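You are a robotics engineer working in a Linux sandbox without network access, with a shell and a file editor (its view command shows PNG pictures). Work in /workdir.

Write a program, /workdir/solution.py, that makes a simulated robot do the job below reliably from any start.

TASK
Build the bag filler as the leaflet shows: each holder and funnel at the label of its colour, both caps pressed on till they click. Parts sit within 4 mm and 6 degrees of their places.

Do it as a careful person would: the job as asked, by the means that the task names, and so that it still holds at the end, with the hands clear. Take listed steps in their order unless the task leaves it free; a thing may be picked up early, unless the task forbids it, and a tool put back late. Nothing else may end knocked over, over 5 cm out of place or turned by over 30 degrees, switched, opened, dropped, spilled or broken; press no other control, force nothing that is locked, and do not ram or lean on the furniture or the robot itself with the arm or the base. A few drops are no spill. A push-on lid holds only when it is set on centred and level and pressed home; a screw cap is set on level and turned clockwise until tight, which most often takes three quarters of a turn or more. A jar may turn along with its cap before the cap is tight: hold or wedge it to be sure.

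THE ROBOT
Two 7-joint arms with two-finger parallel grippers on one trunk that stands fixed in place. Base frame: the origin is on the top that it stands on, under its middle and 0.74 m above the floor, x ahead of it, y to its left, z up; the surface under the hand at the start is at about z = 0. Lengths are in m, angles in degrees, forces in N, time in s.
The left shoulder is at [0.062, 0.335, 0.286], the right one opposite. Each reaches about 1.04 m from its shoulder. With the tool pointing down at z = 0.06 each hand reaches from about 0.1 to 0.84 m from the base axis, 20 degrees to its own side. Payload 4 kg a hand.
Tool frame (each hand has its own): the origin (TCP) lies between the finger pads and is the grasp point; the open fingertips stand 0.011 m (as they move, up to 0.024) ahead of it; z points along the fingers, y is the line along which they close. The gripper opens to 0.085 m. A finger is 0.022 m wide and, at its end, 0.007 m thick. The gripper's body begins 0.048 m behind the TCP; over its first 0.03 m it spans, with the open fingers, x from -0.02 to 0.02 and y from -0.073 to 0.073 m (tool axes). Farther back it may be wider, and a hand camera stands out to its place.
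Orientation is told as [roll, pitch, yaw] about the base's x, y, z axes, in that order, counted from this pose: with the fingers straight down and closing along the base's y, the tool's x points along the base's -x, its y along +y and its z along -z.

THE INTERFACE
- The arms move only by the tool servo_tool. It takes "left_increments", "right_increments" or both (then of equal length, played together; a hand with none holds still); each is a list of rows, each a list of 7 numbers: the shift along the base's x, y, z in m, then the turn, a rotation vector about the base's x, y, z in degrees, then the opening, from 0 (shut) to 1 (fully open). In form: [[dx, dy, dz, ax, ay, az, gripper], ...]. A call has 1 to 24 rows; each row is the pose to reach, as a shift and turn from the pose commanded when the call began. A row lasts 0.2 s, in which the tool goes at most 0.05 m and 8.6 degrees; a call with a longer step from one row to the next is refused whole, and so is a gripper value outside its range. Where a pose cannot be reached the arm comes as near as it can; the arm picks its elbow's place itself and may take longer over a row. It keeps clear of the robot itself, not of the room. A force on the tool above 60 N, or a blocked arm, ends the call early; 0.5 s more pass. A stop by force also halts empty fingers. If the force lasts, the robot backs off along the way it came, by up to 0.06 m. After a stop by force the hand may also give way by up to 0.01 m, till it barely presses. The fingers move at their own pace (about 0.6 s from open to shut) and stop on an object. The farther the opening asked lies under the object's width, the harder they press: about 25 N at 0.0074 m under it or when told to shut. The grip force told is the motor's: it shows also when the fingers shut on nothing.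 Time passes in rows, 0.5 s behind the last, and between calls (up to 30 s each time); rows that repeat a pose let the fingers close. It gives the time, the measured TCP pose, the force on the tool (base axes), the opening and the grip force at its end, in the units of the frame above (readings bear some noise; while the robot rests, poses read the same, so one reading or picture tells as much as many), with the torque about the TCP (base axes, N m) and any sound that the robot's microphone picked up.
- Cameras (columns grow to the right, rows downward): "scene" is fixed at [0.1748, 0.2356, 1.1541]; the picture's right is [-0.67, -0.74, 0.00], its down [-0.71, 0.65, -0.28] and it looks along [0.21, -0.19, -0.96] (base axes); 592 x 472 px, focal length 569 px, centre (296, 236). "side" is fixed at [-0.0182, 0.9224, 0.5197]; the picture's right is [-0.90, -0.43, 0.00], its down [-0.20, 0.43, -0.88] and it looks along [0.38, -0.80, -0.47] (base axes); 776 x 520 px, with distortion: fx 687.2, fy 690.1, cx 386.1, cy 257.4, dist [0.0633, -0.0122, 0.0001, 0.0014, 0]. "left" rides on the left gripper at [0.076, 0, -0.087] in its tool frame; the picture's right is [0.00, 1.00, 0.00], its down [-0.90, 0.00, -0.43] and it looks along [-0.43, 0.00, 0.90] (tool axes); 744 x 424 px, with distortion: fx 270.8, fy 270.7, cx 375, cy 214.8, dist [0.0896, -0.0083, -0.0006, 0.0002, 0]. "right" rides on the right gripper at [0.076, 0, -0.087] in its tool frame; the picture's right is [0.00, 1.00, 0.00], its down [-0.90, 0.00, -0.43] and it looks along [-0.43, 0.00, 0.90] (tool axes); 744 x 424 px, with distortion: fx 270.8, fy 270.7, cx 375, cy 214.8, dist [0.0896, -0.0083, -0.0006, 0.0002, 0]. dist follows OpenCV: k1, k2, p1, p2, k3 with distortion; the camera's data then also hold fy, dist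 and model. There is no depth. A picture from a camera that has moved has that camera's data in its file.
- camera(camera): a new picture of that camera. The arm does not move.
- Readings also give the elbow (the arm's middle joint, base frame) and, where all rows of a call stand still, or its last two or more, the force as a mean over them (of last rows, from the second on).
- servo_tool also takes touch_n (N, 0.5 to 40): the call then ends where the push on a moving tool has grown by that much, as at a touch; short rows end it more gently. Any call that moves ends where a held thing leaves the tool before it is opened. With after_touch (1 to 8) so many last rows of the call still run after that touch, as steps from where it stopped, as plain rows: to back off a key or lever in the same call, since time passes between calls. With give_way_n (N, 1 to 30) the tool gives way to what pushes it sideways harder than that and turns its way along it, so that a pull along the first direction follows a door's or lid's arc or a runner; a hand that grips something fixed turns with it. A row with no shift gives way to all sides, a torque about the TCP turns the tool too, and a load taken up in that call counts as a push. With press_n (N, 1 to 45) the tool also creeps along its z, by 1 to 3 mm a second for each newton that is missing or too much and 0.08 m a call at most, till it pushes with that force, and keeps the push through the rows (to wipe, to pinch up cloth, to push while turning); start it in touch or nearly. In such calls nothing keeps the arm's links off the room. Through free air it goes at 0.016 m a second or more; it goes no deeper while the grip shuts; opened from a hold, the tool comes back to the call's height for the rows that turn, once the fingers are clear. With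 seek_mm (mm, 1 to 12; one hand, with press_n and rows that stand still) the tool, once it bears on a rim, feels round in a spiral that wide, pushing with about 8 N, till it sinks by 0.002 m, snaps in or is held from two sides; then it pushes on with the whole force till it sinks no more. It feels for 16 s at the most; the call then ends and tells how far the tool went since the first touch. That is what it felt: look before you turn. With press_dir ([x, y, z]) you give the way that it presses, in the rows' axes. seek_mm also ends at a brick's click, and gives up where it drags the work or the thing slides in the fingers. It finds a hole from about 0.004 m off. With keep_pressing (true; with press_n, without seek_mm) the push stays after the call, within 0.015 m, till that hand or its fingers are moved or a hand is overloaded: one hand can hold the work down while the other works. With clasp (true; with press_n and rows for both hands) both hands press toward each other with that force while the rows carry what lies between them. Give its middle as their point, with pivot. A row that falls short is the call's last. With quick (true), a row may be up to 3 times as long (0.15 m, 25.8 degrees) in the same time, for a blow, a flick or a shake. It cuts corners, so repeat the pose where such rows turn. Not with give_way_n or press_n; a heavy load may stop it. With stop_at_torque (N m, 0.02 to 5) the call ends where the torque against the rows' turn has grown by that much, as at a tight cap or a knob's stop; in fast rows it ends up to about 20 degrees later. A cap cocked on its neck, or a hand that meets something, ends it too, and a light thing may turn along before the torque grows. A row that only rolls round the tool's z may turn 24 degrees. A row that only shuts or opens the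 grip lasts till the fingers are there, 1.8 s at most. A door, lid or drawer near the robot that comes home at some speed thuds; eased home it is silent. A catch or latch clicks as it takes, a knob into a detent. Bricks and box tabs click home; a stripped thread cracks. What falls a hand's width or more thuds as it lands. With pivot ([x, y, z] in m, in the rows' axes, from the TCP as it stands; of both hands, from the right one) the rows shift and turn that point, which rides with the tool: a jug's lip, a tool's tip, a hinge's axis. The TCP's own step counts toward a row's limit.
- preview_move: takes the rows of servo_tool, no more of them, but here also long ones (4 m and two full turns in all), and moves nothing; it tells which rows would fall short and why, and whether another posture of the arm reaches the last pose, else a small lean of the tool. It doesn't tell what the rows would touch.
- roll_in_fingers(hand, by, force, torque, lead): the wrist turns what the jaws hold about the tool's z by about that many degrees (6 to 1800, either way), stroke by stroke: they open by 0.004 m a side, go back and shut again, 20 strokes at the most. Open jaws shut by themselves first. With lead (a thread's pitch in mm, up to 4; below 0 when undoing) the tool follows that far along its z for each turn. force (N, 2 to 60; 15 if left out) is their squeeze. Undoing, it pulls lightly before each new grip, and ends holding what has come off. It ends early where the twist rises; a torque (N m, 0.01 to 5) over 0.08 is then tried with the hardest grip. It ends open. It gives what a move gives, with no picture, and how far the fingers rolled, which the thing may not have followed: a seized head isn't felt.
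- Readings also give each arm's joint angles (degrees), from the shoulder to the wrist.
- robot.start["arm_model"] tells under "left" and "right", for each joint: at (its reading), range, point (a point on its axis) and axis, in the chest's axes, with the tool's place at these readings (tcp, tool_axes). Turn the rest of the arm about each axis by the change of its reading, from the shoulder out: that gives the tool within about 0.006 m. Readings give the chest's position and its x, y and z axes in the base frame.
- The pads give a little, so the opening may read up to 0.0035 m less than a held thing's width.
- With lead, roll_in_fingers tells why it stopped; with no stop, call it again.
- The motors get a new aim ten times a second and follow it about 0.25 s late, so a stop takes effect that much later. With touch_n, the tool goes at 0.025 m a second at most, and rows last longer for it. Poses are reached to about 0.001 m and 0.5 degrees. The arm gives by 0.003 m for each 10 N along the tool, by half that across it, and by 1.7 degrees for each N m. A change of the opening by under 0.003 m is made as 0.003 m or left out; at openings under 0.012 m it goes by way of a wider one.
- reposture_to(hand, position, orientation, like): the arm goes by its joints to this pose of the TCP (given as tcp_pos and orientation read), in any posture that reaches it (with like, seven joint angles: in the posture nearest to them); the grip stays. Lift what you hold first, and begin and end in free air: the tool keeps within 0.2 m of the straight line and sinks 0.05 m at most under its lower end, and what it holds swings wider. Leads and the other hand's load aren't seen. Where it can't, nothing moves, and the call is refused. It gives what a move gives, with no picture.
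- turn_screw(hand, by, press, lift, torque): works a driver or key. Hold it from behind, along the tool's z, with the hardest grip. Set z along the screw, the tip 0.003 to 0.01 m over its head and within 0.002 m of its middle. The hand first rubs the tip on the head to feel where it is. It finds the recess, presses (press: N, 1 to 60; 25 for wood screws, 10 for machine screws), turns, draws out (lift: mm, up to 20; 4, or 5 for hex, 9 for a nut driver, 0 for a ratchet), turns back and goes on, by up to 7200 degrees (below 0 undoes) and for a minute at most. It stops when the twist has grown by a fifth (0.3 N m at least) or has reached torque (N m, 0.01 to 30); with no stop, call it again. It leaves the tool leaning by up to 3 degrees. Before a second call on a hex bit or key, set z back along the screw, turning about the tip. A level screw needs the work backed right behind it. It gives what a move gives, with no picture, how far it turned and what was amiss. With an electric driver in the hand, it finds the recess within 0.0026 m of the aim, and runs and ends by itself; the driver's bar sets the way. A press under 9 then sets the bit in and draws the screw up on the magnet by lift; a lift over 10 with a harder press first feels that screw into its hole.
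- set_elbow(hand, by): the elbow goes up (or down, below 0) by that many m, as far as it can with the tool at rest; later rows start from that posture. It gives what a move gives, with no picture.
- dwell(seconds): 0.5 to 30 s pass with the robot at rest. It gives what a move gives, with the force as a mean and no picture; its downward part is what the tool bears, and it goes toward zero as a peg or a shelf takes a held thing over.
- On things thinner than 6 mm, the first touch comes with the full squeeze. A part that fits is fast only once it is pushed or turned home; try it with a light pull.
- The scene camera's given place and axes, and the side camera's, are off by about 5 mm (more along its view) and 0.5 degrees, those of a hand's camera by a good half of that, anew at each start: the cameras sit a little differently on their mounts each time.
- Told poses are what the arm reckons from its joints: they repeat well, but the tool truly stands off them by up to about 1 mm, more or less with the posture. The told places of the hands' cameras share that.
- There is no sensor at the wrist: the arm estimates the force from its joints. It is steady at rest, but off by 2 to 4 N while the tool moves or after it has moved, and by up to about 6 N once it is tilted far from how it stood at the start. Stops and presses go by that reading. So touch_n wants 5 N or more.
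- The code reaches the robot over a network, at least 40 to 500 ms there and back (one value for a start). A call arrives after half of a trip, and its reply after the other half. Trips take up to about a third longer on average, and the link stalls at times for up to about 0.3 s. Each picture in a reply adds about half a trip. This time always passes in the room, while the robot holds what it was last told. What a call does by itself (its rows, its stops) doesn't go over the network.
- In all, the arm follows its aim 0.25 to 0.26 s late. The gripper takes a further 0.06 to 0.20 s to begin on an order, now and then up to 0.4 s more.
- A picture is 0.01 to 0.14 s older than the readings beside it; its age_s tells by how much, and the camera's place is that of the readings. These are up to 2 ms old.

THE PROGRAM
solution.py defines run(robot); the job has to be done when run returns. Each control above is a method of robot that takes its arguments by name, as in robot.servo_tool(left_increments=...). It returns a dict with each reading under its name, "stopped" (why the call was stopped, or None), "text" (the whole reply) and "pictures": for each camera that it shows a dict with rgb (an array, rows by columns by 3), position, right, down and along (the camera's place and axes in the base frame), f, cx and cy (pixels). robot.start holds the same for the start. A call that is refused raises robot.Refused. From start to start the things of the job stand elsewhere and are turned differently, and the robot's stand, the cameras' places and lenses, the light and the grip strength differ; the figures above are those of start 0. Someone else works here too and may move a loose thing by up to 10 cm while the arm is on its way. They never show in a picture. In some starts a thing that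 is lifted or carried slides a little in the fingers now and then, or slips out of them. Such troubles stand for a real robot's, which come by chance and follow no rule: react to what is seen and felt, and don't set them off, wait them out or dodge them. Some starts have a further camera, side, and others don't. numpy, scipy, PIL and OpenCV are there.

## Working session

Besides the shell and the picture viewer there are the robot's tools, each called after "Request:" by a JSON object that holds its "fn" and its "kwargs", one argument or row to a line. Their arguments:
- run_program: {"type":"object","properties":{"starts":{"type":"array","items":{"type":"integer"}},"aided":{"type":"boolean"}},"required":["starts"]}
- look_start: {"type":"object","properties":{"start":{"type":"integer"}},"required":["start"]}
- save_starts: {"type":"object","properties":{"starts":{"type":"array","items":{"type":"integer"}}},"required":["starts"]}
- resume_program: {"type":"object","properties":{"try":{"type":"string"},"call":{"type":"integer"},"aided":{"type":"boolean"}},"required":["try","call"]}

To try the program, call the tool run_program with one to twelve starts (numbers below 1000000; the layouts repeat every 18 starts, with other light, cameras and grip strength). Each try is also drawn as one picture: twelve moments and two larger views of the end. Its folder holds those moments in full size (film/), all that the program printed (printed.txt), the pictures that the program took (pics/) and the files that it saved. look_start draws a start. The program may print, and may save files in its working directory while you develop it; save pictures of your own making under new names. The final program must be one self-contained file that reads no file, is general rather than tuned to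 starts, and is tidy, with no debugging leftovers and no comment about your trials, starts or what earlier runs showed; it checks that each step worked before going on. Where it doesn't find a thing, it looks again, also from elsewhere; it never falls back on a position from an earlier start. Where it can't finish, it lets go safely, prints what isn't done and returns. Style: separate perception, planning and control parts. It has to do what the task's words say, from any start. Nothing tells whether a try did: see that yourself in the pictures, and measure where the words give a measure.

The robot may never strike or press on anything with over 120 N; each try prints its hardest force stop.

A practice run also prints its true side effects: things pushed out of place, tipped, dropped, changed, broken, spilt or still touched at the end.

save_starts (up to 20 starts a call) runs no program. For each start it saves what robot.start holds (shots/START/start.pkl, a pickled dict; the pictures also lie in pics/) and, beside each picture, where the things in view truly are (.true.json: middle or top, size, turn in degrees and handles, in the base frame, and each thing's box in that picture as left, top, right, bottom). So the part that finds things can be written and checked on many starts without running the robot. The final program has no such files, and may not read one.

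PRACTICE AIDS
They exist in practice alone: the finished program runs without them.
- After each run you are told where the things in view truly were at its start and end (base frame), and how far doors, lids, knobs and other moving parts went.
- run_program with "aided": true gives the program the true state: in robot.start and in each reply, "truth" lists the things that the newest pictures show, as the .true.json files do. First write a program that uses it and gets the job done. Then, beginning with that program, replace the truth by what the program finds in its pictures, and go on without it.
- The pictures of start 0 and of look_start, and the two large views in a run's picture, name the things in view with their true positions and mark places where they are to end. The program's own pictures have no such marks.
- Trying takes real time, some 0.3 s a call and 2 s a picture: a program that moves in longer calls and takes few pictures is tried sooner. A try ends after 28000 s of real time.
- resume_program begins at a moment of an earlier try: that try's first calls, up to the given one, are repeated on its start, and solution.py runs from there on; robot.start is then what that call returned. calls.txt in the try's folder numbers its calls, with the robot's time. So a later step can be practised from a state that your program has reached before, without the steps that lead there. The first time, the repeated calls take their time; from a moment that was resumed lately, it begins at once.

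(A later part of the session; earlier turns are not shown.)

```bash
cd /workdir && cat src/50_plan.py
```

```text
# ======================================================================================================
# Planning: grasps and transfers
# ======================================================================================================

PARKED = {"left": np.array([-60.0, -12, 0, 124, 0, 68, 0]), "right": np.array([-15.0, -12, 0, 124, 0, 68, 0])}
SIDE_PADDING, LEAST_GAP, TRAVEL_GAP = 0.0018, 0.0012, 0.018
FINGER_ROOMS = (0.01, 0.006, 0.0035)
MOST_TILT, TILT_UNIT = 68, 20


@dataclass(eq=False)
class Grip:
    """The tool's pose in the frame of the thing that it holds, the thing's width there, and how poor a hold it is."""
    tool: np.ndarray
    width: float
    cost: float = 0.0


def grips_about(point, width, bites, cost=0.0, turned=np.eye(4)):
    """Grips from all round the y axis through a point, the fingertips so far past it (mm; the best first)."""
    return [Grip(shift(*np.divide(point, 1000)) @ turned @ turn(Y, pitch) @ TOOL_DOWN
                 @ shift(z=bite / 1000 - fingertip_lead(width / 1000)), width / 1000, cost + 0.4 * rank)
            for rank, bite in enumerate(bites) for pitch in range(-165, 181, 15)]


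GRIPS = {
    HOLDER: grips_about((0, 0, 26), 36, (-4, -10, -15)) + grips_about((0, 0, 26), 52, (-4, -8), 0.2, turn(Z, 90)),
    UPRIGHT: grips_about((0, 0, 105), 12, (8,), 0, turn(Z, 90)) + grips_about((0, 0, 70), 12, (8,), 1, turn(Z, 90))
    + [grip for z in (100, 72, 45) for grip in grips_about((0, 0, z), 58, (8, 3.5, 0.5, -2), 1.6 - z / 100)],
    DECK: [grip for x in (0, 20, -20, 40, -40) for grip in grips_about((x, 0, 5), 58, (9, 3.5, 1, -1), abs(x) / 30)],
    CAP: grips_about((0, 0, 9), 22.6, (6.5, 4.5, 2.5)) + grips_about((0, 0, 11), 22.6, (2, 0), 1.5)
    + grips_about((0, 0, 9.5), 19, (7, 3), 1.5, turn(X, 90)),
    FUNNEL: grips_about((0, 0, 75), 58, (11, 6)) + grips_about((0, 0, 72), 58, (2, -1), 1)
    + grips_about((0, 0, 18), 28, (9,), 1),
    STOPPER: grips_about((0, 0, 68.5), 17.8, (8.5, 4)) + grips_about((0, 0, 64), 17.8, (2, 0, -2), 0.8)
    + grips_about((0, 0, 17), 31, (6,), 1.5),
}
PRESS_RUN = 0.008
FINGERTIPS_OVER_CAP = Grip(shift(z=CAP.shape.high[2] + PRESS_RUN + fingertip_lead(0)) @ TOOL_DOWN, 0.0)
POKES = np.array([turn(Z, yaw) @ turn(Y, tilt) @ turn(Z, roll) @ TOOL_DOWN @ shift(z=0.002 - fingertip_lead(0))
                  for tilt in (0, 20, 40, 55) for roll in (0, 90, 180, 270)[:4 if tilt else 1] for yaw in range(0, 360, 30)])
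SLOT_TILTS = {HOLDER: 50, UPRIGHT: 62, DECK: 35, CAP: 68, FUNNEL: 62, STOPPER: 62}


@cache
def close_solids(kind):
    """Solids that wrap a thing closely, in its own frame."""
    if kind is LEAFLET:
        return [box((-0.222, 0.222), (-0.168, 0.168), (-0.1, 0.009))]
    solids = []
    for body in kind.shape.bodies:
        for low, high in itertools.pairwise(body.rings):
            layers = np.linspace(low, high, int(abs(high[1] - low[1]) / 0.0045) + 2) if high[0] > low[0] else []
            for a, b in itertools.pairwise(layers):
                half_x, half_y, corner = np.maximum(a, b)[1:] + SIDE_PADDING
                solids.append(Solid(shift(*body.middle[:2], (a[0] + b[0]) / 2), (half_x, half_y, (b[0] - a[0]) / 2), corner))
    return solids


@cache
def rough_solids(kind):
    """One solid round the whole thing."""
    if kind is LEAFLET:
        return close_solids(kind)
    half = (kind.shape.high - kind.shape.low) / 2
    return [Solid(shift(*kind.shape.middle), tuple(half), 0 if kind.period else half[0])]


def solids_of(things, wrap):
    return [solid.moved(thing.pose) for thing in things for solid in wrap(thing.kind)]


def load_spheres(load):
    """Spheres on the skin of a held thing, in the tool frame."""
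    points = load.thing.shape.points
    points = points[np.unique(np.round(points / 0.014), axis=0, return_index=True)[1]]
    return np.insert(carry(inverse(load.grip.tool), points), 3, 0.003, axis=1)


@cache
def working_spheres(opening):
    """The gripper for work at close quarters: exact at the fingertips, with some allowance farther back."""
    return np.vstack([finger_corners(opening), finger_spheres(opening), hand_spheres(opening) + [0, 0, 0, 0.002]])


def tilts_of(tools):
    return np.degrees(np.arccos(np.clip(-tools[..., 2, 2], -1, 1)))


@dataclass(eq=False)
class Stance:
    """How a hand takes or sets a thing. Empty, it comes from or goes to its hover; loaded, it rises or sinks."""
    hand: str
    grip: Grip
    thing: Thing
    spin: np.ndarray
    cost: float
    opening: float = 0.0
    back: np.ndarray = None
    rise: float = 0.0

    @property
    def tool(self):
        return self.thing.pose @ self.spin @ self.grip.tool

    @property
    def hover(self):
        return shift(*self.back) @ self.tool

    @property
    def above(self):
        return shift(z=self.rise) @ self.tool


@dataclass
class Transfer:
    """One thing, taken and set down in one grip: into a slot or, without one, at a free spot."""
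    thing: Thing
    taking: Stance
    setting: Stance
    slot: Slot = None


@dataclass
class Shove:
    """A push with the shut fingertips that slides a thing out of a tight place: the tool's poses, one after another."""
    hand: str
    thing: Thing
    hover: np.ndarray
    start: np.ndarray
    end: np.ndarray


class Planner:
    """Plans for one arm at a time, the other being parked."""

    def __init__(self, scene, without=(), chance=None):
        self.room, self.chance = scene.room, chance
        self.arms = {hand: Kinematics(hand) for hand in HANDS}
        self.things = things = [thing for thing in scene.things if thing not in without]
        self.loose = solids_of([thing for thing in scene.loose if thing not in without], close_solids)
        self.close = self.room.solids + [arm.column for arm in self.arms.values()] + solids_of(things, close_solids)
        rough = self.room.solids + solids_of(things, rough_solids)
        self.spaces = {hand: Space(self.arms[hand], rough + self.arms[idle].solids(PARKED[idle]), gripper_spheres(0))
                       for hand, idle in itertools.permutations(HANDS)}

    def _drafts(self, hand, thing, grip, most_tilt):
        """The stances in which the closed gripper is clear and the wrist within reach; the cheapest first."""
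        turns = spins(thing.kind)
        tools = thing.pose @ turns @ grip.tool
        to_wrist = tools[:, :3, 3] - WRIST_TO_TCP * tools[:, :3, 2] - self.arms[hand].shoulder
        spans, tilts = np.linalg.norm(to_wrist, axis=1), tilts_of(tools)
        chosen = np.flatnonzero((tilts < most_tilt) & (spans > 0.235) & (spans < 0.73))
        if not len(chosen):
            return []
        tools, spheres = tools[chosen], working_spheres(grip.width)
        gaps = distance_to(self.close, spheres_at(tools, spheres), 0.06) - spheres[:, 3]
        sight = np.linspace((0.015, 0, 0), CAMERA_MOUNT[:3, 3] - 0.08 * Z, 8)
        costs = (tilts[chosen] / TILT_UNIT + 2 * ramp(spans[chosen], 0.66, 0.73) + 0.5 * ramp(spans[chosen], 0.28, 0.235)
                 + 0.3 * (1 - (unit(to_wrist[chosen] * [1, 1, 0]) * tools[:, :3, 0]).sum(1))
                 + ramp(gaps[:, spheres[:, 2] < fingertip_lead(grip.width) - 0.015].min(1), 0.025, 0)
                 + (distance_to(self.close, spheres_at(tools, sight), 0.01).min(1) < 0))
        if self.chance:
            costs += self.chance.uniform(0, 1.5, len(costs))
        return [Stance(hand, grip, thing, turns[chosen[index]], costs[index])
                for index in np.argsort(costs) if gaps[index].min() > LEAST_GAP]

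    @staticmethod
    def _way_out(poses, spheres, close, rough, load=np.zeros((0, 4))):
        """The index of the first of the poses, from the fifth on, that is in free air or, by a wall, as free as any,
        and how tight it is there, from 0 to 1. The index is None if the way is barred."""
        gaps = np.minimum(sphere_gaps(rough, poses, np.vstack([spheres, load]))[4:], TRAVEL_GAP + 0.003)
        end = 4 + np.argmax(gaps > gaps.max() - 0.001)
        passable = gaps.max() > -0.012 and sphere_gaps(close, poses[:end + 1], spheres).min() > LEAST_GAP
        return end if passable else None, ramp(gaps.max(), TRAVEL_GAP, 0.005)

    def _completed(self, stance):
        """The stance with its opening and its ways in and out; None if there are none or the arm can't go them."""
        tool, grip, thing, distances = stance.tool, stance.grip, stance.thing, np.arange(0, 0.2, 0.01)
        space = self.spaces[stance.hand]
        close, rough = self.close + solids_of([thing], close_solids), space.solids + solids_of([thing], rough_solids)
        ways = (-tool[:3, 2], Z, unit(Z + unit((space.arm.shoulder - thing.middle) * [1, 1, 0])))
        for rank, (way, room) in enumerate(itertools.product(ways, FINGER_ROOMS)):
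            opening = min(grip.width + 2 * room, FULL_OPENING)
            spheres = working_spheres(opening)
            if sphere_gaps(self.close, [tool], spheres[spheres[:, 3] > 0.004])[0] < room / 3 and room > FINGER_ROOMS[-1]:
                continue
            back, cramped = self._way_out([shift(*distance * way) @ tool for distance in distances], spheres, close, rough)
            if back and cramped < 1:
                break
        else:
            return None
        rise, tight = self._way_out([shift(z=distance) @ tool for distance in distances], working_spheres(grip.width),
                                    self.close, space.solids, load_spheres(stance))
        if not rise:
            return None
        stance = replace(stance, cost=stance.cost + 0.25 * rank + 3 * (cramped + tight), opening=opening,
                         back=max(distances[back], 0.07) * way, rise=distances[rise])
        return stance if len(space.postures(stance.hover, [tool, stance.above, tool])) else None

    def _best(self, drafts, most_cost=np.inf):
        best = None
        for draft in drafts:
            if draft.cost >= (best.cost if best else most_cost):
                break
            best = min(filter(None, (best, self._completed(draft))), key=attrgetter("cost"), default=None)
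        return best

    def setting(self, hand, grip, goal, most_tilt=MOST_TILT):
        """The stance in which the hand sets what it holds at the goal; None if there is none."""
        return self._best(self._drafts(hand, goal, grip, most_tilt))

    def _can_rise(self, thing):
        """Whether the thing can be lifted straight up, or lowered so, without catching on another."""
        path = carry(thing.pose, thing.shape.points[::4]) + np.arange(0, 0.16, 0.003)[:, None, None] * Z
        for other in self.things:
            if distance_to(solids_of([other], rough_solids), path[1::3], 0.01).min() < 0.01:
                depths = other.shape.depth(carry(inverse(other.pose), path)).max(1)
                if depths.max() > max(depths[0] + 0.001, -0.0015):
                    return False
        return True

    def transfer(self, thing, goal, most_tilt=MOST_TILT, hands=HANDS):
        """The cheapest pair of stances that takes the thing to the goal in one grip; None if there is none."""
        def bound(grip):
            return grip.cost + sum(tilts_of(end.pose @ spins(end.kind) @ grip.tool).min() for end in (thing, goal)) / TILT_UNIT

        occupied = distance_to(self.loose, carry(goal.pose, goal.shape.points)).min() < 0
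        if occupied or not self._can_rise(goal) or not self._can_rise(thing):
            return None
        best, least = None, np.inf
        for grip, hand in itertools.product(sorted(GRIPS[thing.kind], key=bound), hands):
            settings = bound(grip) < least - 0.3 and self._drafts(hand, goal, grip, most_tilt)
            takings = settings and self._drafts(hand, thing, grip, MOST_TILT)
            taking = takings and self._best(takings, least - grip.cost - settings[0].cost)
            setting = taking and self._best(settings, least - grip.cost - taking.cost)
            if setting:
                best, least = Transfer(thing, taking, setting), grip.cost + taking.cost + setting.cost
        return best

    def _openness(self, spots, hand):
        """How well the hand could work at each of the spots."""
        return (np.minimum(distance_to(self.close, spots + 0.05 * Z), 0.04) + distance_to(self.close, spots + 0.12 * Z)
                - 0.3 * np.abs(np.linalg.norm((spots - self.arms[hand].shoulder)[:, :2], axis=1) - 0.38))

    def free_spots(self, thing, hand, shunned, count=3):
        """Places on the table or a board where the thing has room, well within the hand's reach; the best first."""
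        spots = np.vstack([ground_grid(TABLE_XS[::4], TABLE_YS[::4], z).reshape(-1, 3) for z in (0, BOARD_TOP)])
        reaches = np.linalg.norm((spots - self.arms[hand].shoulder)[:, :2], axis=1)
        spots = spots[self.room.has_table_at(spots) & (spots[:, 0] > 0.12) & (np.abs(reaches - 0.43) < 0.2)]
        spots = spots[np.linalg.norm(spots - shunned, axis=1) > 0.2] if shunned is not None else spots
        radius = np.ptp(thing.shape.corners, axis=0).max() / 2 + 0.012
        patch = square_of_shifts(X, Y, radius, radius / 3)
        patches = spots[:, None] + patch[np.linalg.norm(patch, axis=1) < 1.1 * radius]
        spots = spots[(distance_to(self.close, patches + 0.003 * Z).min(1) > 0.002)
                      & (distance_to(self.close, patches - 0.003 * Z).max(1) < 0)]
        merits = self._openness(spots, hand) - 0.05 * np.linalg.norm(spots - thing.middle, axis=1)
        if self.chance:
            merits += self.chance.uniform(0, 0.05, len(merits))
        chosen = []
        for spot in spots[np.argsort(-merits)]:
            if len(chosen) < count and all(np.linalg.norm(spot - other) > 0.08 for other in chosen):
                chosen.append(spot)
        return chosen

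    def rests(self, thing, hand, shunned=None):
        """The thing at free spots, with several headings: standing at first, then lying."""
        spots = self.free_spots(thing, hand, shunned)
        for tip, spot in itertools.product(thing.kind.tips[:2], spots):
            for yaw in range(0, (thing.kind.period or 1) if tip[2, 2] > 0.9 else 360, 45):
                yield thing.at(shift(*spot) @ turn(Z, yaw) @ thing.shape.resting(tip))

    def asides(self, thing, shunned=None):
        """Transfers of the thing to free spots."""
        for hand in sorted(HANDS, key=lambda hand: np.linalg.norm(self.arms[hand].shoulder - thing.middle)):
            if self._can_rise(thing) and any(self._best(self._drafts(hand, thing, grip, MOST_TILT)) for grip in GRIPS[thing.kind]):
                yield from filter(None, (self.transfer(thing, rest, hands=[hand]) for rest in self.rests(thing, hand, shunned)))

    def towards(self, thing, goal, stops):
        """The first transfer of a way that takes the thing into its slot, at the goal, with so many stops between."""
        if not stops:
            return self.transfer(thing, goal, SLOT_TILTS[thing.kind])
        firsts = itertools.islice(self.asides(thing), 30 if stops == 1 else 3)
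        return next((first for first in firsts if self.towards(first.setting.thing, goal, stops - 1)), None)

    def _slides(self, thing, hand):
        """Level shifts of the thing that nothing bars; first those that take it to the most open places."""
        skin = carry(thing.pose, thing.shape.points[::9]) + 0.002 * Z
        least = min(distance_to(self.close, skin).min(), 0) - 0.002
        slides = []
        for way in map(level_direction, range(0, 360, 15)):
            steps = np.arange(0.01, 0.125, 0.01)[:, None] * way
            free = (distance_to(self.close, skin + steps[:, None]).min(1) > least) & self.room.has_table_at(thing.middle + 2 * steps)
            slides += list(steps[np.logical_and.accumulate(free)][1::3])
        ends = np.reshape(slides, (-1, 3)) + thing.middle * [1, 1, 0]
        merits = self._openness(ends, hand) + 2 * distance_to(self.close, ends + 0.02 * Z, 0.02)
        if self.chance:
            merits += self.chance.uniform(0, 0.03, len(merits))
        return [slides[index] for index in np.argsort(-merits)]

    def shoves(self, thing):
        """Pushes that slide the thing to where it has more room."""
        spheres, own = working_spheres(0), solids_of([thing], close_solids)
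        core = carry(thing.pose, thing.shape.core)
        aims = [thing.middle, *core[np.argsort(-np.linalg.norm(core - thing.middle, axis=1))[[0, 4, 8]]]]
        hands = sorted(HANDS, key=lambda hand: np.linalg.norm(self.arms[hand].shoulder - thing.middle))
        for slide, aim in itertools.product(self._slides(thing, hands[0]), aims):
            tools = shift(*aim[:2], max(aim[2], thing.middle[2])) @ POKES
            tools = tools[sphere_gaps(self.close, tools, spheres) > LEAST_GAP]
            for tool in tools:
                backs = [shift(*-distance * unit(slide)) @ tool for distance in np.arange(0.01, 0.11, 0.003)]
                start = backs[np.argmax(sphere_gaps(own, backs, spheres) > 0.002)]
                hover, end = start @ shift(z=-0.09), shift(*slide + 0.005 * unit(slide)) @ start
                if sphere_gaps(self.close, pose_line(start, end, 0.005, 2), spheres).min() > LEAST_GAP \
                        and sphere_gaps(self.close + own, pose_line(hover, start, 0.005, 2), spheres).min() > LEAST_GAP:
                    yield from (Shove(hand, thing, hover, start, end) for hand in hands
                                if len(self.spaces[hand].postures(hover, [start, end, start])))


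def next_move(scene, chance=None):
    """A transfer of a part into an open slot, else on its way there; else a move that gives a part more room."""
    pairs = sorted(scene.next_parts(), key=lambda pair: (
        pair[0].pose[2, 2] < 0.99, np.linalg.norm(pair[0].middle - scene.part_in(pair[1]).middle)))
    if chance:
        chance.shuffle(pairs)
    for stops, (thing, slot) in itertools.product(range(3), pairs):
        transfer = Planner(scene, [thing], chance).towards(thing, scene.goal(slot), stops)
        if transfer:
            return transfer if stops else replace(transfer, slot=slot)
    for thing, slot in pairs:
        neighbours = sorted((other for other in scene.loose if 0 < np.linalg.norm(other.middle - thing.middle) < 0.2),
                            key=lambda other: np.linalg.norm(other.middle - thing.middle))
        clearings = (move for other in neighbours for move in Planner(scene, [other], chance).asides(other, thing.middle))
        shoves, cleared = Planner(scene, [thing], chance).shoves(thing), Planner(scene, [thing, *neighbours], chance)
        crowded = neighbours and any(cleared.towards(thing, scene.goal(slot), stops) for stops in range(2))
        for move in itertools.chain(*(clearings, shoves)[::1 if crowded else -1]):
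            return move
    return None


def other_hand(hand):
    return HANDS[hand == "left"]


def viewpoints(target, distances, bearing):
    """Tool poses from which the hand's camera sees the target, from about that bearing; the best first."""
    sight = carry(CAMERA_MOUNT @ turn(X, 10), Z) - CAMERA_MOUNT[:3, 3]
    choices = sorted(itertools.product(distances, (0, 20, -20, 40, -40), (10, 0, 25, -15)),
                     key=lambda choice: 300 * choice[0] + abs(choice[1]) + abs(choice[2] - 10))
    return [shift(*target) @ turn(Z, bearing + 180 + aside) @ turn(Y, -lean) @ TOOL_DOWN
            @ shift(*-(CAMERA_MOUNT[:3, 3] + distance * sight)) for distance, aside, lean in choices]
```

```bash
cd /workdir && cat src/60_hand.py
```

```text
# ======================================================================================================
# Control: one hand
# ======================================================================================================

class Setback(Exception):
    """A step did not work out; the job looks again, at the place if one is given, and goes on from what it sees."""

    def __init__(self, reason, place=None):
        super().__init__(reason)
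        self.place = place


class Defeat(Exception):
    """The job can't be finished."""


@dataclass
class Load:
    """What a hand holds, how it holds it now, and the stance in which it took it."""
    thing: Thing
    grip: Grip
    origin: Stance


class Link:
    """The robot, and its newest readings."""

    def __init__(self, robot):
        self.robot, self.readings = robot, robot.start

    def call(self, control, **arguments):
        self.readings = getattr(self.robot, control)(**arguments)
        return self.readings


class Hand:
    """One arm with its gripper. The aim is the pose last commanded, from which the robot counts its rows.
    Told poses are as the robot reckons them; all others are set right by the calibration."""

    EMPTY_ROW, LOADED_ROW, ROW_DEGREES, MOST_ROWS = 0.036, 0.018, 6.5, 23
    GIVE = np.array([0.00015, 0.00015, 0.0003])

    def __init__(self, link, name):
        self.link, self.name, self.arm, self.calibration = link, name, Kinematics(name), Calibration(name)
        self.told_aim, self.asked_opening = self.told_pose, FULL_OPENING
        self.load, self.snapped = None, False

    def read(self, what):
        return self.link.readings[f"{self.name}_{what}"]

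    @property
    def told_pose(self):
        pose = shift(*self.read("tcp_pos"))
        pose[:3, :3] = Rotation.from_euler("xyz", self.read("orientation"), degrees=True).as_matrix()
        return pose @ TOOL_DOWN

    @property
    def pose(self):
        return self.calibration.drift(self.posture) @ self.told_pose

    @property
    def aim(self):
        return self.calibration.drift(self.posture) @ self.told_aim

    @property
    def posture(self):
        return np.array(self.read("joint angles"))

    @property
    def opening(self):
        return self.read("grip_width")

    @property
    def force(self):
        return np.linalg.norm(self.read("force"))

    def is_at(self, goal, metres=0.004, degrees=2.0):
        return are_near(self.pose, goal, metres, degrees)

    def view(self, picture):
        return View(picture, self.calibration, self.posture, self.opening)

    def _call(self, control, told_goal, **arguments):
        """Makes a call that ends at the goal unless it is stopped; gives the reason of a stop, or ''."""
        reply = self.link.call(control, **arguments)
        stopped = reply["stopped"] or ""
        reached = not stopped and are_near(self.told_pose, told_goal, 0.002, 1.0)
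        self.told_aim = nudged(told_goal, (0.2 if reached else 1) * step_between(told_goal, self.told_pose))
        self.snapped |= any(sound in str(reply.get("heard")) for sound in ("snap", "click"))
        if self.load and self.opening < self.load.grip.width - 0.0055:
            name, self.load = self.load.thing.kind.name, None
            raise Setback(f"the {name} has slipped out of the {self.name} hand", self.pose[:3, 3])
        return stopped

    def servo(self, poses, **options):
        """Takes the tool through the poses, one row each."""
        grip = float(np.clip(self.asked_opening / FULL_OPENING, 0, 1))
        told = inverse(self.calibration.drift(self.posture)) @ np.array(poses)
        steps = [step_between(self.told_aim, pose) for pose in told]
        rows = [[*step[:3].tolist(), *np.degrees(step[3:]).tolist(), grip] for step in steps]
        return self._call("servo_tool", told[-1], **{f"{self.name}_increments": rows}, **options)

    def glide(self, poses, **options):
        """Takes the tool through any number of poses, and brings it to rest."""
        for first in range(0, len(poses), self.MOST_ROWS):
            piece = list(poses[first:first + self.MOST_ROWS])
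            stopped = self.servo(piece + piece[-1:], **options)
            if stopped:
                return stopped
        return ""

    def feel(self, goal, row, newtons):
        """Takes the tool straight towards the goal till it meets that much force; whether it did."""
        return bool(self.glide(pose_line(self.aim, goal, row, 2.0), touch_n=newtons))

    def move(self, goal):
        """Takes the tool straight to the goal, through free air."""
        start, force = self.aim, self.force
        for _ in range(3):
            self._mind(self.glide(pose_line(self.aim, goal, 0.02, 4.0)), start)
            if self.is_at(goal, 0.002, 1.0):
                return
            self._mind("pushed back" if self.force > force + 7 else "", start)
        raise Setback(f"the {self.name} hand doesn't get where it should")

    def _mind(self, stopped, came_from):
        """Backs off from whatever has stopped the arm in free air."""
        if stopped and "left the tool" not in stopped:
            place = self.pose[:3, 3]
            self.glide(pose_line(self.aim, came_from, 0.01, 2.0)[:3])
            raise Setback(f"the {self.name} arm has met something", place)

    def press(self, newtons, **options):
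        """Pushes down with that force, then eases off where the tool has got to."""
        self.servo([self.aim] * 10, press_n=newtons, press_dir=[0, 0, -1], **options)
        self.told_aim = self.told_pose @ shift(*-self.GIVE * (self.read("force") @ self.told_pose[:3, :3]))
        self.glide(pose_line(self.aim, self.pose, 0.003, 2.0))

    def set_opening(self, opening):
        self.asked_opening = opening
        self.servo([self.aim] * 2)

    def reposture(self, posture):
        """Takes the arm to the posture by its joints; whether the robot would."""
        start, goal = self.aim, self.arm.tool(posture)
        angles = Rotation.from_matrix((goal @ TOOL_DOWN)[:3, :3]).as_euler("xyz", degrees=True)
        try:
            self._mind(self._call("reposture_to", goal, hand=self.name, position=goal[:3, 3].tolist(),
                                  orientation=angles.tolist(), like=posture.tolist()), start)
        except self.link.robot.Refused:
            return False
        return True

    def _rows_along(self, route):
        """The tool poses of a route, thinned out to what the arm covers in one row each."""
        metres = self.LOADED_ROW if self.load else self.EMPTY_ROW
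        poses = [pose for a, b in itertools.pairwise([self.aim, *self.arm.chain(route)[0]])
                 for pose in pose_line(a, b, metres / 3, self.ROW_DEGREES / 3)]
        rows = [self.aim]
        for pose, following in itertools.pairwise(poses):
            if not are_near(rows[-1], following, metres, self.ROW_DEGREES):
                rows.append(pose)
        return rows[1:] + poses[-1:]

    def _run(self, space, route, arrived):
        """Runs a route, putting the elbow back on it where it has drifted, till it ends or the arm falls short."""
        done = 0
        while done < len(route):
            count = space.safe_drift(self.posture, route[done:])
            if count:
                done += count
                rows = [self.aim, *self._rows_along(route[done - count:done])]
                stopped = self.glide(rows[1:])
                self._mind(stopped, rows[max(np.argmin([apart(row, self.pose)[0] for row in rows]) - 2, 0)])
                if stopped:
                    return
            else:
                ahead = range(min(done + 10, len(route)), done, -1)
                done = next((end for end in ahead if space.passable(self.posture, route[end - 1])), done + 1)
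            drifted = not arrived() if done == len(route) else np.abs(self.posture - route[done - 1]).max() > 6
            if (drifted or not count) and not self.reposture(route[done - 1]):
                return

    def travel(self, space, goal, onward=()):
        """Goes to a pose (or a posture) through free air, ending so that the onward poses can be reached."""
        def arrived():
            if np.ndim(goal) == 1:
                return np.abs(self.arm.links(self.posture)[1] - self.arm.links(goal)[1]).max() < 0.04
            return self.is_at(goal) and space.lead_on(self.posture, onward, space.LEAST_LINK_GAP, 0)[0]

        for attempt in range(4):
            if arrived():
                return True
            route = space.route(self.posture, goal, onward, seed=attempt)
            if route is not None:
                self._run(space, space.lowered(self.posture, route) if self.load else route, arrived)
            elif attempt:
                return False
        return arrived()
```

```bash
cd /workdir && cat src/70_job.py
```

```text
# ======================================================================================================
# Control: looking and getting about
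# ======================================================================================================

SURVEY = {
    "right": [(0.42, -0.34, 180), (0.42, -0.14, 180), (0.42, 0.06, 180), (0.28, 0.02, 180), (0.28, -0.16, 180),
              (0.28, -0.36, 180), (0.33, -0.36, 90), (0.33, -0.2, 90), (0.33, -0.04, 90)],
    "left": [(0.42, 0.2, 180), (0.42, 0.45, 180), (0.42, 0.68, 180), (0.28, 0.7, 180), (0.28, 0.48, 180),
             (0.28, 0.24, 180), (0.33, 0.22, 270), (0.33, 0.4, 270), (0.33, 0.58, 270)]}
SURVEY_SHIFTS = ((0, 0, 0), (-0.04, -0.08, 35), (0.07, 0.08, -35))
MOST_OLD_VIEWS = 40


class Scout:
    """Takes the hands through free air, and keeps the scene up to date from their cameras."""

    def __init__(self, robot):
        self.link = Link(robot)
        self.hands = {name: Hand(self.link, name) for name in HANDS}
        self.room = read_room([hand.view(robot.start["pictures"][name]) for name, hand in self.hands.items()])
        self.scene, self.survey_shifts = None, itertools.cycle(SURVEY_SHIFTS)

    def look(self, hand):
        return hand.view(self.link.robot.camera(camera=hand.name)["pictures"][hand.name])

    def space(self, hand, unseen=()):
        """The hand's obstacles."""
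        idle = self.hands[other_hand(hand.name)]
        known = solids_of(self.scene.things, rough_solids) if self.scene else self.room.unseen_leaflet
        riders = gripper_spheres(hand.opening)
        return Space(hand.arm, [*self.room.solids, *idle.arm.solids(idle.posture), *known, *unseen],
                     np.vstack([riders, load_spheres(hand.load)]) if hand.load else riders)

    def wary_space(self, hand):
        """The hand's obstacles, over the whole table as high as a missing part may stand. The hand first rises above that."""
        heights = [kind.shape.high[2] for kind, _ in self.scene.missing()] if self.scene else [UPRIGHT.shape.high[2]]
        if not heights:
            return self.space(hand)
        depth = max(heights) + BOARD_TOP - hand.aim[2, 3]
        if depth > 0:
            hand.travel(self.space(hand), shift(z=depth + 0.04) @ hand.aim)
        return self.space(hand, self.room.unseen(max(heights)))

    def park(self, hand):
        return hand.travel(self.wary_space(hand), PARKED[hand.name])

    def alone(self, name):
        """That hand, with the other arm out of its way."""
        hand, idle = self.hands[name], self.hands[other_hand(name)]
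        if not (self.park(idle) or self.park(hand) and self.park(idle)):
            raise Setback(f"the {idle.name} arm found no way back")
        return hand

    def go(self, hand, goal, onward=()):
        if not hand.travel(self.space(hand), goal, onward):
            raise Setback(f"the {hand.name} arm found no way")

    def views_from(self, name, choices):
        """For each list of tool poses, a view from the first that the hand can get to."""
        hand, views = self.alone(name), []
        for poses in choices:
            space = self.wary_space(hand)
            free = sphere_gaps(space.solids, poses, space.riders) > TRAVEL_GAP
            if any(hand.travel(space, pose) for pose in itertools.compress(poses, free)):
                views.append(self.look(hand))
        return views

    def nearer_hand(self, place):
        return min(HANDS, key=lambda name: np.linalg.norm(self.hands[name].arm.shoulder - place))

    def views_of(self, target, distances, bearings=(-50, 50), name=None):
        """Views of a place from several sides, by default with the nearer hand. Bearing 0 looks out from its shoulder."""
        name = name or self.nearer_hand(target)
        outward = heading(target - self.hands[name].arm.shoulder)
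        return self.views_from(name, [viewpoints(target, distances, outward + bearing) for bearing in bearings])

    def survey(self):
        """Views of the whole table, each time from other places."""
        dx, dy, turned = next(self.survey_shifts)
        return [view for name, stations in SURVEY.items() for view in self.views_from(name, [
            [shift(x + dx, y + dy, z) @ turn(Z, yaw + turned) @ TOOL_DOWN for z in (0.21, 0.25, 0.29)]
            for x, y, yaw in stations])]

    def explore(self):
        """Finds the room, the base and all parts, and calibrates the arms on them."""
        views, base = [], None
        for _ in SURVEY_SHIFTS:
            if base is None:
                views += self.survey()
                base = find_base(views)
        if base is None:
            raise Defeat("the base is nowhere to be seen")
        self.room = read_room(views)
        calibrate([base], views, (0.015, 0.003))
        self.scene = Scene(self.room, base, views)
        self.scene.revise(views, anyhow=False)
        views += [view for name in HANDS for view in self.views_of(base.middle, (0.2, 0.24, 0.28), (-80, 0, 80), name)]
        calibrate([base, *self.scene.loose], views, (0.006, 0.002))
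        self.scene.refit(views)
        self.search(views)

    def look_round(self, place):
        """Revises the scene from views round the place, and gives them."""
        views = self.views_of(place * [1, 1, 0], (0.25, 0.29, 0.33, 0.38), (-75, 0, 75))
        self.scene.revise(views)
        return views

    def look_over(self):
        """Revises the scene from views of the filler from all round, and gives them."""
        middle = self.scene.base.middle + 0.1 * Z
        views = [view for name in HANDS for view in self.views_of(middle, (0.24, 0.28, 0.32), (-70, 40), name)]
        self.scene.revise(views)
        self.scene.review(views)
        return views

    def search(self, views):
        """Settles all doubts, and adds views of the whole table to those given for as long as something is missing."""
        for surveys_left in range(len(SURVEY_SHIFTS), -1, -1):
            for _ in range(3):
                doubted = [thing for thing in self.scene.loose if thing.doubted]
                views += [view for thing in doubted for view in self.inspect(thing)]
                if doubted:
                    self.scene.revise(views)
            if not self.scene.missing() and not self.scene.base.doubted:
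                return
            if surveys_left:
                views[:] = views[-MOST_OLD_VIEWS:] + self.survey()
                self.scene.revise(views)
        raise Defeat(f"the {next(iter(self.scene.missing()), (BASE,))[0].name} is nowhere to be seen")

    def inspect(self, thing):
        """Has a close look, from all round, at how a loose thing rests, and gives the views."""
        views, first = [], self.nearer_hand(thing.middle)
        for name in (first, other_hand(first)):
            if len(views) < 3:
                views += self.views_of(thing.middle, (0.16, 0.19, 0.23, 0.28), (-130, -45, 45, 130), name)
        self.scene.identify(thing, views)
        return views


# ======================================================================================================
# Control: taking and setting parts
# ======================================================================================================

SQUEEZE, TOUCH, ENTRY_HEIGHT = 0.008, 6.0, 0.006


class Fitter:
    """Carries out moves, and checks each part of them."""

    def __init__(self, scout):
        self.scout, self.scene = scout, scout.scene

    def shove(self, shove):
        hand, thing = self.scout.alone(shove.hand), shove.thing
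        hand.set_opening(0)
        self.scout.go(hand, shove.hover, [shove.start, shove.end])
        hand.move(shove.hover)
        thing.doubted = True
        if not hand.feel(shove.start, 0.005, TOUCH):
            hand.feel(shove.end, 0.005, 1.5 * TOUCH)
            thing.pose = shift(*(hand.pose - shove.start)[:2, 3]) @ thing.pose
            hand.feel(shove.start, 0.005, 2 * TOUCH)
        hand.move(hand.aim @ shift(z=-apart(shove.hover, hand.aim)[0]))

    def transfer(self, transfer):
        hand = self.scout.alone(transfer.taking.hand)
        self.take(hand, transfer.taking)
        self.put(hand, transfer.setting, transfer.slot)

    def take(self, hand, stance):
        thing = stance.thing
        self.scout.go(hand, stance.hover, [stance.tool, stance.above])
        hand.set_opening(stance.opening)
        view = self.scout.look(hand)
        self._expect(thing, self.scene.still_has(thing, view, 0.006), "is not as it was seen before")
        if self.scene.notice(view, but=thing):
            raise Setback(f"something near the {thing.kind.name} seems to have been moved")
        hand.move(stance.hover)
        try:
            self._grasp(hand, stance)
        except Setback:
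            self._let_go(hand, stance)
            raise
        hand.move(stance.above)

    def _grasp(self, hand, stance):
        thing, width = stance.thing, stance.grip.width
        if hand.feel(stance.tool, 0.005, TOUCH):
            hand.feel(stance.tool, 0.005, 1.5 * TOUCH)
        self._expect(thing, hand.is_at(stance.tool, 0.003), "can't be reached with the fingers")
        self._expect(thing, self.scene.still_has(thing, self.scout.look(hand), 0.003, DOUBTFUL), "isn't between the fingers")
        hand.set_opening(max(width - SQUEEZE, 0))
        self._expect(thing, -0.0045 < hand.opening - width < 0.003, "has not been gripped properly")
        x, _, z = carry(inverse(stance.tool), hand.pose[:3, 3])
        self._expect(thing, not hand.feel(shift(z=0.012) @ hand.aim, 0.004, 2 * TOUCH) or hand.opening < width - 0.0055,
                     "doesn't come free")
        self.scene.loose.remove(thing)
        grip = Grip(stance.grip.tool @ shift(x, 0, z), width)
        hand.load = Load(thing, grip, replace(stance, grip=grip, thing=thing.at(thing.pose)))

    @staticmethod
    def _expect(thing, condition, otherwise):
        if not condition:
            thing.doubted = True
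            raise Setback(f"the {thing.kind.name} {otherwise}")

    def _let_go(self, hand, stance):
        hand.load = None
        hand.set_opening(stance.opening)
        clear = shift(*stance.back) @ hand.aim
        if hand.feel(shift(*0.02 * unit(stance.back)) @ hand.aim, 0.005, 2 * TOUCH):
            hand.set_opening(min(stance.opening + 0.008, FULL_OPENING))
        hand.move(clear)

    def _lined_up(self, hand, stance, slot):
        """The stance, set right for how the load sits in the fingers and, given a slot, for where that is."""
        view, load = self.scout.look(hand), hand.load
        downs = [-Z, -hand.pose[:3, :3] @ load.origin.tool[2, :3]]
        held = seen_in_hand(load.thing.at(hand.pose @ inverse(load.origin.grip.tool)), view,
                            downs[:1 + (angle_between(*downs) > 10)])
        grip = load.grip = Grip(inverse(held.pose) @ hand.pose, load.grip.width)
        goal = self.scene.locate(slot, view, held) if slot else stance.thing
        if goal is None:
            raise Setback(f"the place for the {slot.name} is not where it was", stance.thing.middle)
        lined = replace(stance, grip=grip, thing=goal)
        dx, dy, dz = lined.tool[:3, 3] - stance.tool[:3, 3]
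        if np.hypot(dx, dy) < 0.006 and dz > -0.008 and apart(lined.tool, stance.tool)[1] < 5:
            return lined
        fresh = Planner(self.scene).setting(hand.name, grip, goal)
        if fresh is None:
            raise Setback(f"the {goal.kind.name} has moved too far in the fingers")
        hand.move(shift(z=max(fresh.above[2, 3] - hand.aim[2, 3], 0.005)) @ hand.aim)
        self.scout.go(hand, fresh.above, [fresh.tool, fresh.hover])
        return fresh

    def put(self, hand, stance, slot=None):
        thing, sighted = hand.load.thing, slot
        if slot and slot.kind is DECK:
            if not any(hand.travel(self.scout.space(hand), stance.above @ shift(y=aside)) for aside in (0.07, -0.07)):
                raise Setback("the base can't be seen past the deck")
            stance, sighted = self._lined_up(hand, stance, slot), None
        self.scout.go(hand, stance.above, [stance.tool, stance.hover])
        stance = self._lined_up(hand, stance, sighted)
        if slot:
            stance = self._insert(hand, stance, slot, sighted)
        else:
            self._lower(hand, stance, 0)
        self._release(hand, stance, stance.thing.pose)
        if slot:
            self.confirm(hand, thing, slot)
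        else:
            thing.doubted = not self.scene.still_has(thing, self.scout.look(hand), 0.006)

    def _release(self, hand, stance, pose):
        """Lets go of the load, which stays at that pose but is doubted till it has been seen there."""
        thing = hand.load.thing
        thing.pose, thing.examined, thing.doubted = pose, False, True
        self.scene.loose.append(thing)
        self._let_go(hand, stance)

    @staticmethod
    def _lower(hand, stance, depth):
        """Lowers the load till it rests on something; how far above its goal that is."""
        hand.move(shift(z=depth + ENTRY_HEIGHT) @ stance.tool)
        hand.feel(shift(z=-0.01) @ stance.tool, 0.002, TOUCH)
        return hand.pose[2, 3] - stance.tool[2, 3]

    def _insert(self, hand, stance, slot, sighted):
        """Lowers the load into the slot. Where it lands on the rim, or seems to have slid so far in the fingers
        that the rim can't be told from the seat, the hand feels round for the way in."""
        for spiral in (3, 5, 5):
            hand.move(shift(z=slot.depth + ENTRY_HEIGHT) @ stance.tool)
            stance = self._lined_up(hand, stance, sighted)
            slide = (stance.tool - replace(stance, grip=hand.load.origin.grip).tool)[2, 3]
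            if self._lower(hand, stance, slot.depth) > SEATED_METRES or slide > slot.depth / 2:
                hand.press(9, seek_mm=spiral)
            if hand.pose[2, 3] - stance.tool[2, 3] < min(slot.depth / 2, 0.008):
                return stance
            hand.feel(shift(z=stance.tool[2, 3] + slot.depth + ENTRY_HEIGHT - hand.aim[2, 3]) @ hand.aim, 0.004, 2 * TOUCH)
        raise Setback(f"the {slot.name} would not go in")

    def confirm(self, hand, thing, slot):
        """Sees that the thing sits in the slot."""
        view = self.scout.look(hand)
        self._expect(thing, self.scene.sits_in(thing, slot, view), "doesn't sit right in its place")
        self.scene.notice(view, but=thing)
        self.seat(thing, slot, [hand.name, other_hand(hand.name)])

    def seat(self, thing, slot, names):
        """Counts the thing as in its place; a cap only once one of the hands has pressed it home."""
        if slot.short:
            planner, cap = Planner(self.scene, [thing]), thing.at(levelled(thing.pose))
            stance = next(filter(None, (planner.setting(name, FINGERTIPS_OVER_CAP, cap, 10) for name in names)), None)
            self._expect(thing, stance and self._press_home(stance, self.scene.part_in(slot)), "would not click on")
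        self.scene.seat(thing, slot)

    def _press_home(self, stance, seated):
        """Presses on a cap with the shut fingertips; whether it clicked, or is home already."""
        hand = self.scout.alone(stance.hand)
        self.scout.go(hand, stance.hover, [stance.tool])
        hand.set_opening(0)
        hand.move(stance.tool)
        hand.snapped = False
        hand.feel(shift(z=-2 * PRESS_RUN) @ stance.tool, 0.002, TOUCH)
        hand.press(24)
        if not hand.snapped:
            hand.press(40)
        height = hand.pose[2, 3] - (seated.pose @ FINGERTIPS_OVER_CAP.tool)[2, 3] + PRESS_RUN
        hand.move(stance.hover)
        return hand.snapped or abs(height) < 0.001

    def unload(self, hand):
        """Sets what the hand holds back where it was taken, or else at a free spot, or else down as it is."""
        load, planner = hand.load, Planner(self.scene)
        hand.feel(shift(z=0.03) @ hand.aim, 0.005, 2 * TOUCH)
        places = itertools.chain([load.origin.thing], planner.rests(load.thing, hand.name))
        stance = next(filter(None, (planner.setting(hand.name, load.grip, place) for place in places)), None)
        with contextlib.suppress(Setback):
            if stance:
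                self.put(hand, stance)
        if hand.load:
            hand.travel(self.scout.space(hand), shift(z=0.03) @ load.origin.above)
            hand.feel(shift(z=-hand.aim[2, 3]) @ hand.aim, 0.005, TOUCH)
            self._release(hand, load.origin, hand.pose @ inverse(load.grip.tool))


# ======================================================================================================
# Control: the job
# ======================================================================================================

MOST_TRIES_A_PART = 16


class Job:
    """Fills the slots step by step, and after a setback goes on from what the cameras then show."""

    def __init__(self, robot):
        self.scout = Scout(robot)
        self.checked = False

    def make_sure(self, place, afresh):
        """Frees the hands, and looks closely at whatever is in doubt, or is next and doesn't simply stand.
        Afresh, it seeks the next parts all over the table as if they had never been seen."""
        scene = self.scout.scene
        self.free_hands()
        views = [] if place is None else self.scout.look_round(place)
        if afresh:
            scene.forget_next_parts()
        if any(part.doubted for part in scene.seated.values()):
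            views += self.scout.look_over()
        self.scout.search(views)
        for thing, slot in scene.next_parts():
            if not thing.examined and (thing.pose[2, 2] < 0.995 or scene.is_in(thing, slot)):
                thing.doubted = True
        self.scout.search(views)

    def advance(self, chance):
        """Brings one part into its slot or towards it; after each step of the leaflet, looks the filler over."""
        scene, fitter = self.scout.scene, Fitter(self.scout)
        if scene.awaits_review() or not scene.open_slots():
            self.scout.look_over()
            self.checked = not scene.open_slots()
            return
        for thing, slot in scene.next_parts():
            if scene.is_in(thing, slot):
                fitter.seat(thing, slot, HANDS)
                return
        move = next_move(scene, chance)
        if move is None:
            for thing, _ in scene.next_parts():
                thing.doubted = True
            raise Setback(f"no way was found to bring the {scene.open_slots()[0].name} to its place")
        (fitter.shove if isinstance(move, Shove) else fitter.transfer)(move)

    def free_hands(self):
        for hand in self.scout.hands.values():
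            if hand.load:
                Fitter(self.scout).unload(hand)

    def build(self):
        place, afresh, tries, setbacks, most_seated = None, False, 0, 0, 0
        while not self.checked:
            if tries == MOST_TRIES_A_PART:
                raise Defeat("there have been too many setbacks in a row")
            tries += 1
            try:
                if self.scout.scene is None:
                    self.scout.explore()
                self.make_sure(place, afresh)
                self.advance(np.random.default_rng(tries) if setbacks > 1 or tries > 4 else None)
                place, afresh = None, False
            except Setback as setback:
                print(f"Setback: {setback}.")
                setbacks += 1
                place, afresh = setback.place, setbacks % 4 == 0
            if self.scout.scene and len(self.scout.scene.seated) > most_seated:
                tries, setbacks, most_seated = 0, 0, len(self.scout.scene.seated)

    def finish(self):
        """Lets go, takes the hands out of the way and tells what isn't done."""
        for step in (self.free_hands, *(partial(self.scout.park, hand) for hand in self.scout.hands.values())):
            with contextlib.suppress(Setback):
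                step()
        scene = self.scout.scene
        undone = [slot.name for slot in scene.slots if slot not in scene.seated] if scene else ["all parts"]
        print(f"Not in place: {', '.join(undone)}." if undone else "The bag filler is built.")


def run(robot):
    job = Job(robot)
    try:
        job.build()
    except Defeat as defeat:
        print(f"Giving up: {defeat}.")
    except (robot.Refused, ArithmeticError, LookupError, ValueError, cv2.error) as error:
        print(f"Giving up after an error: {error!r}.")
    job.finish()
```

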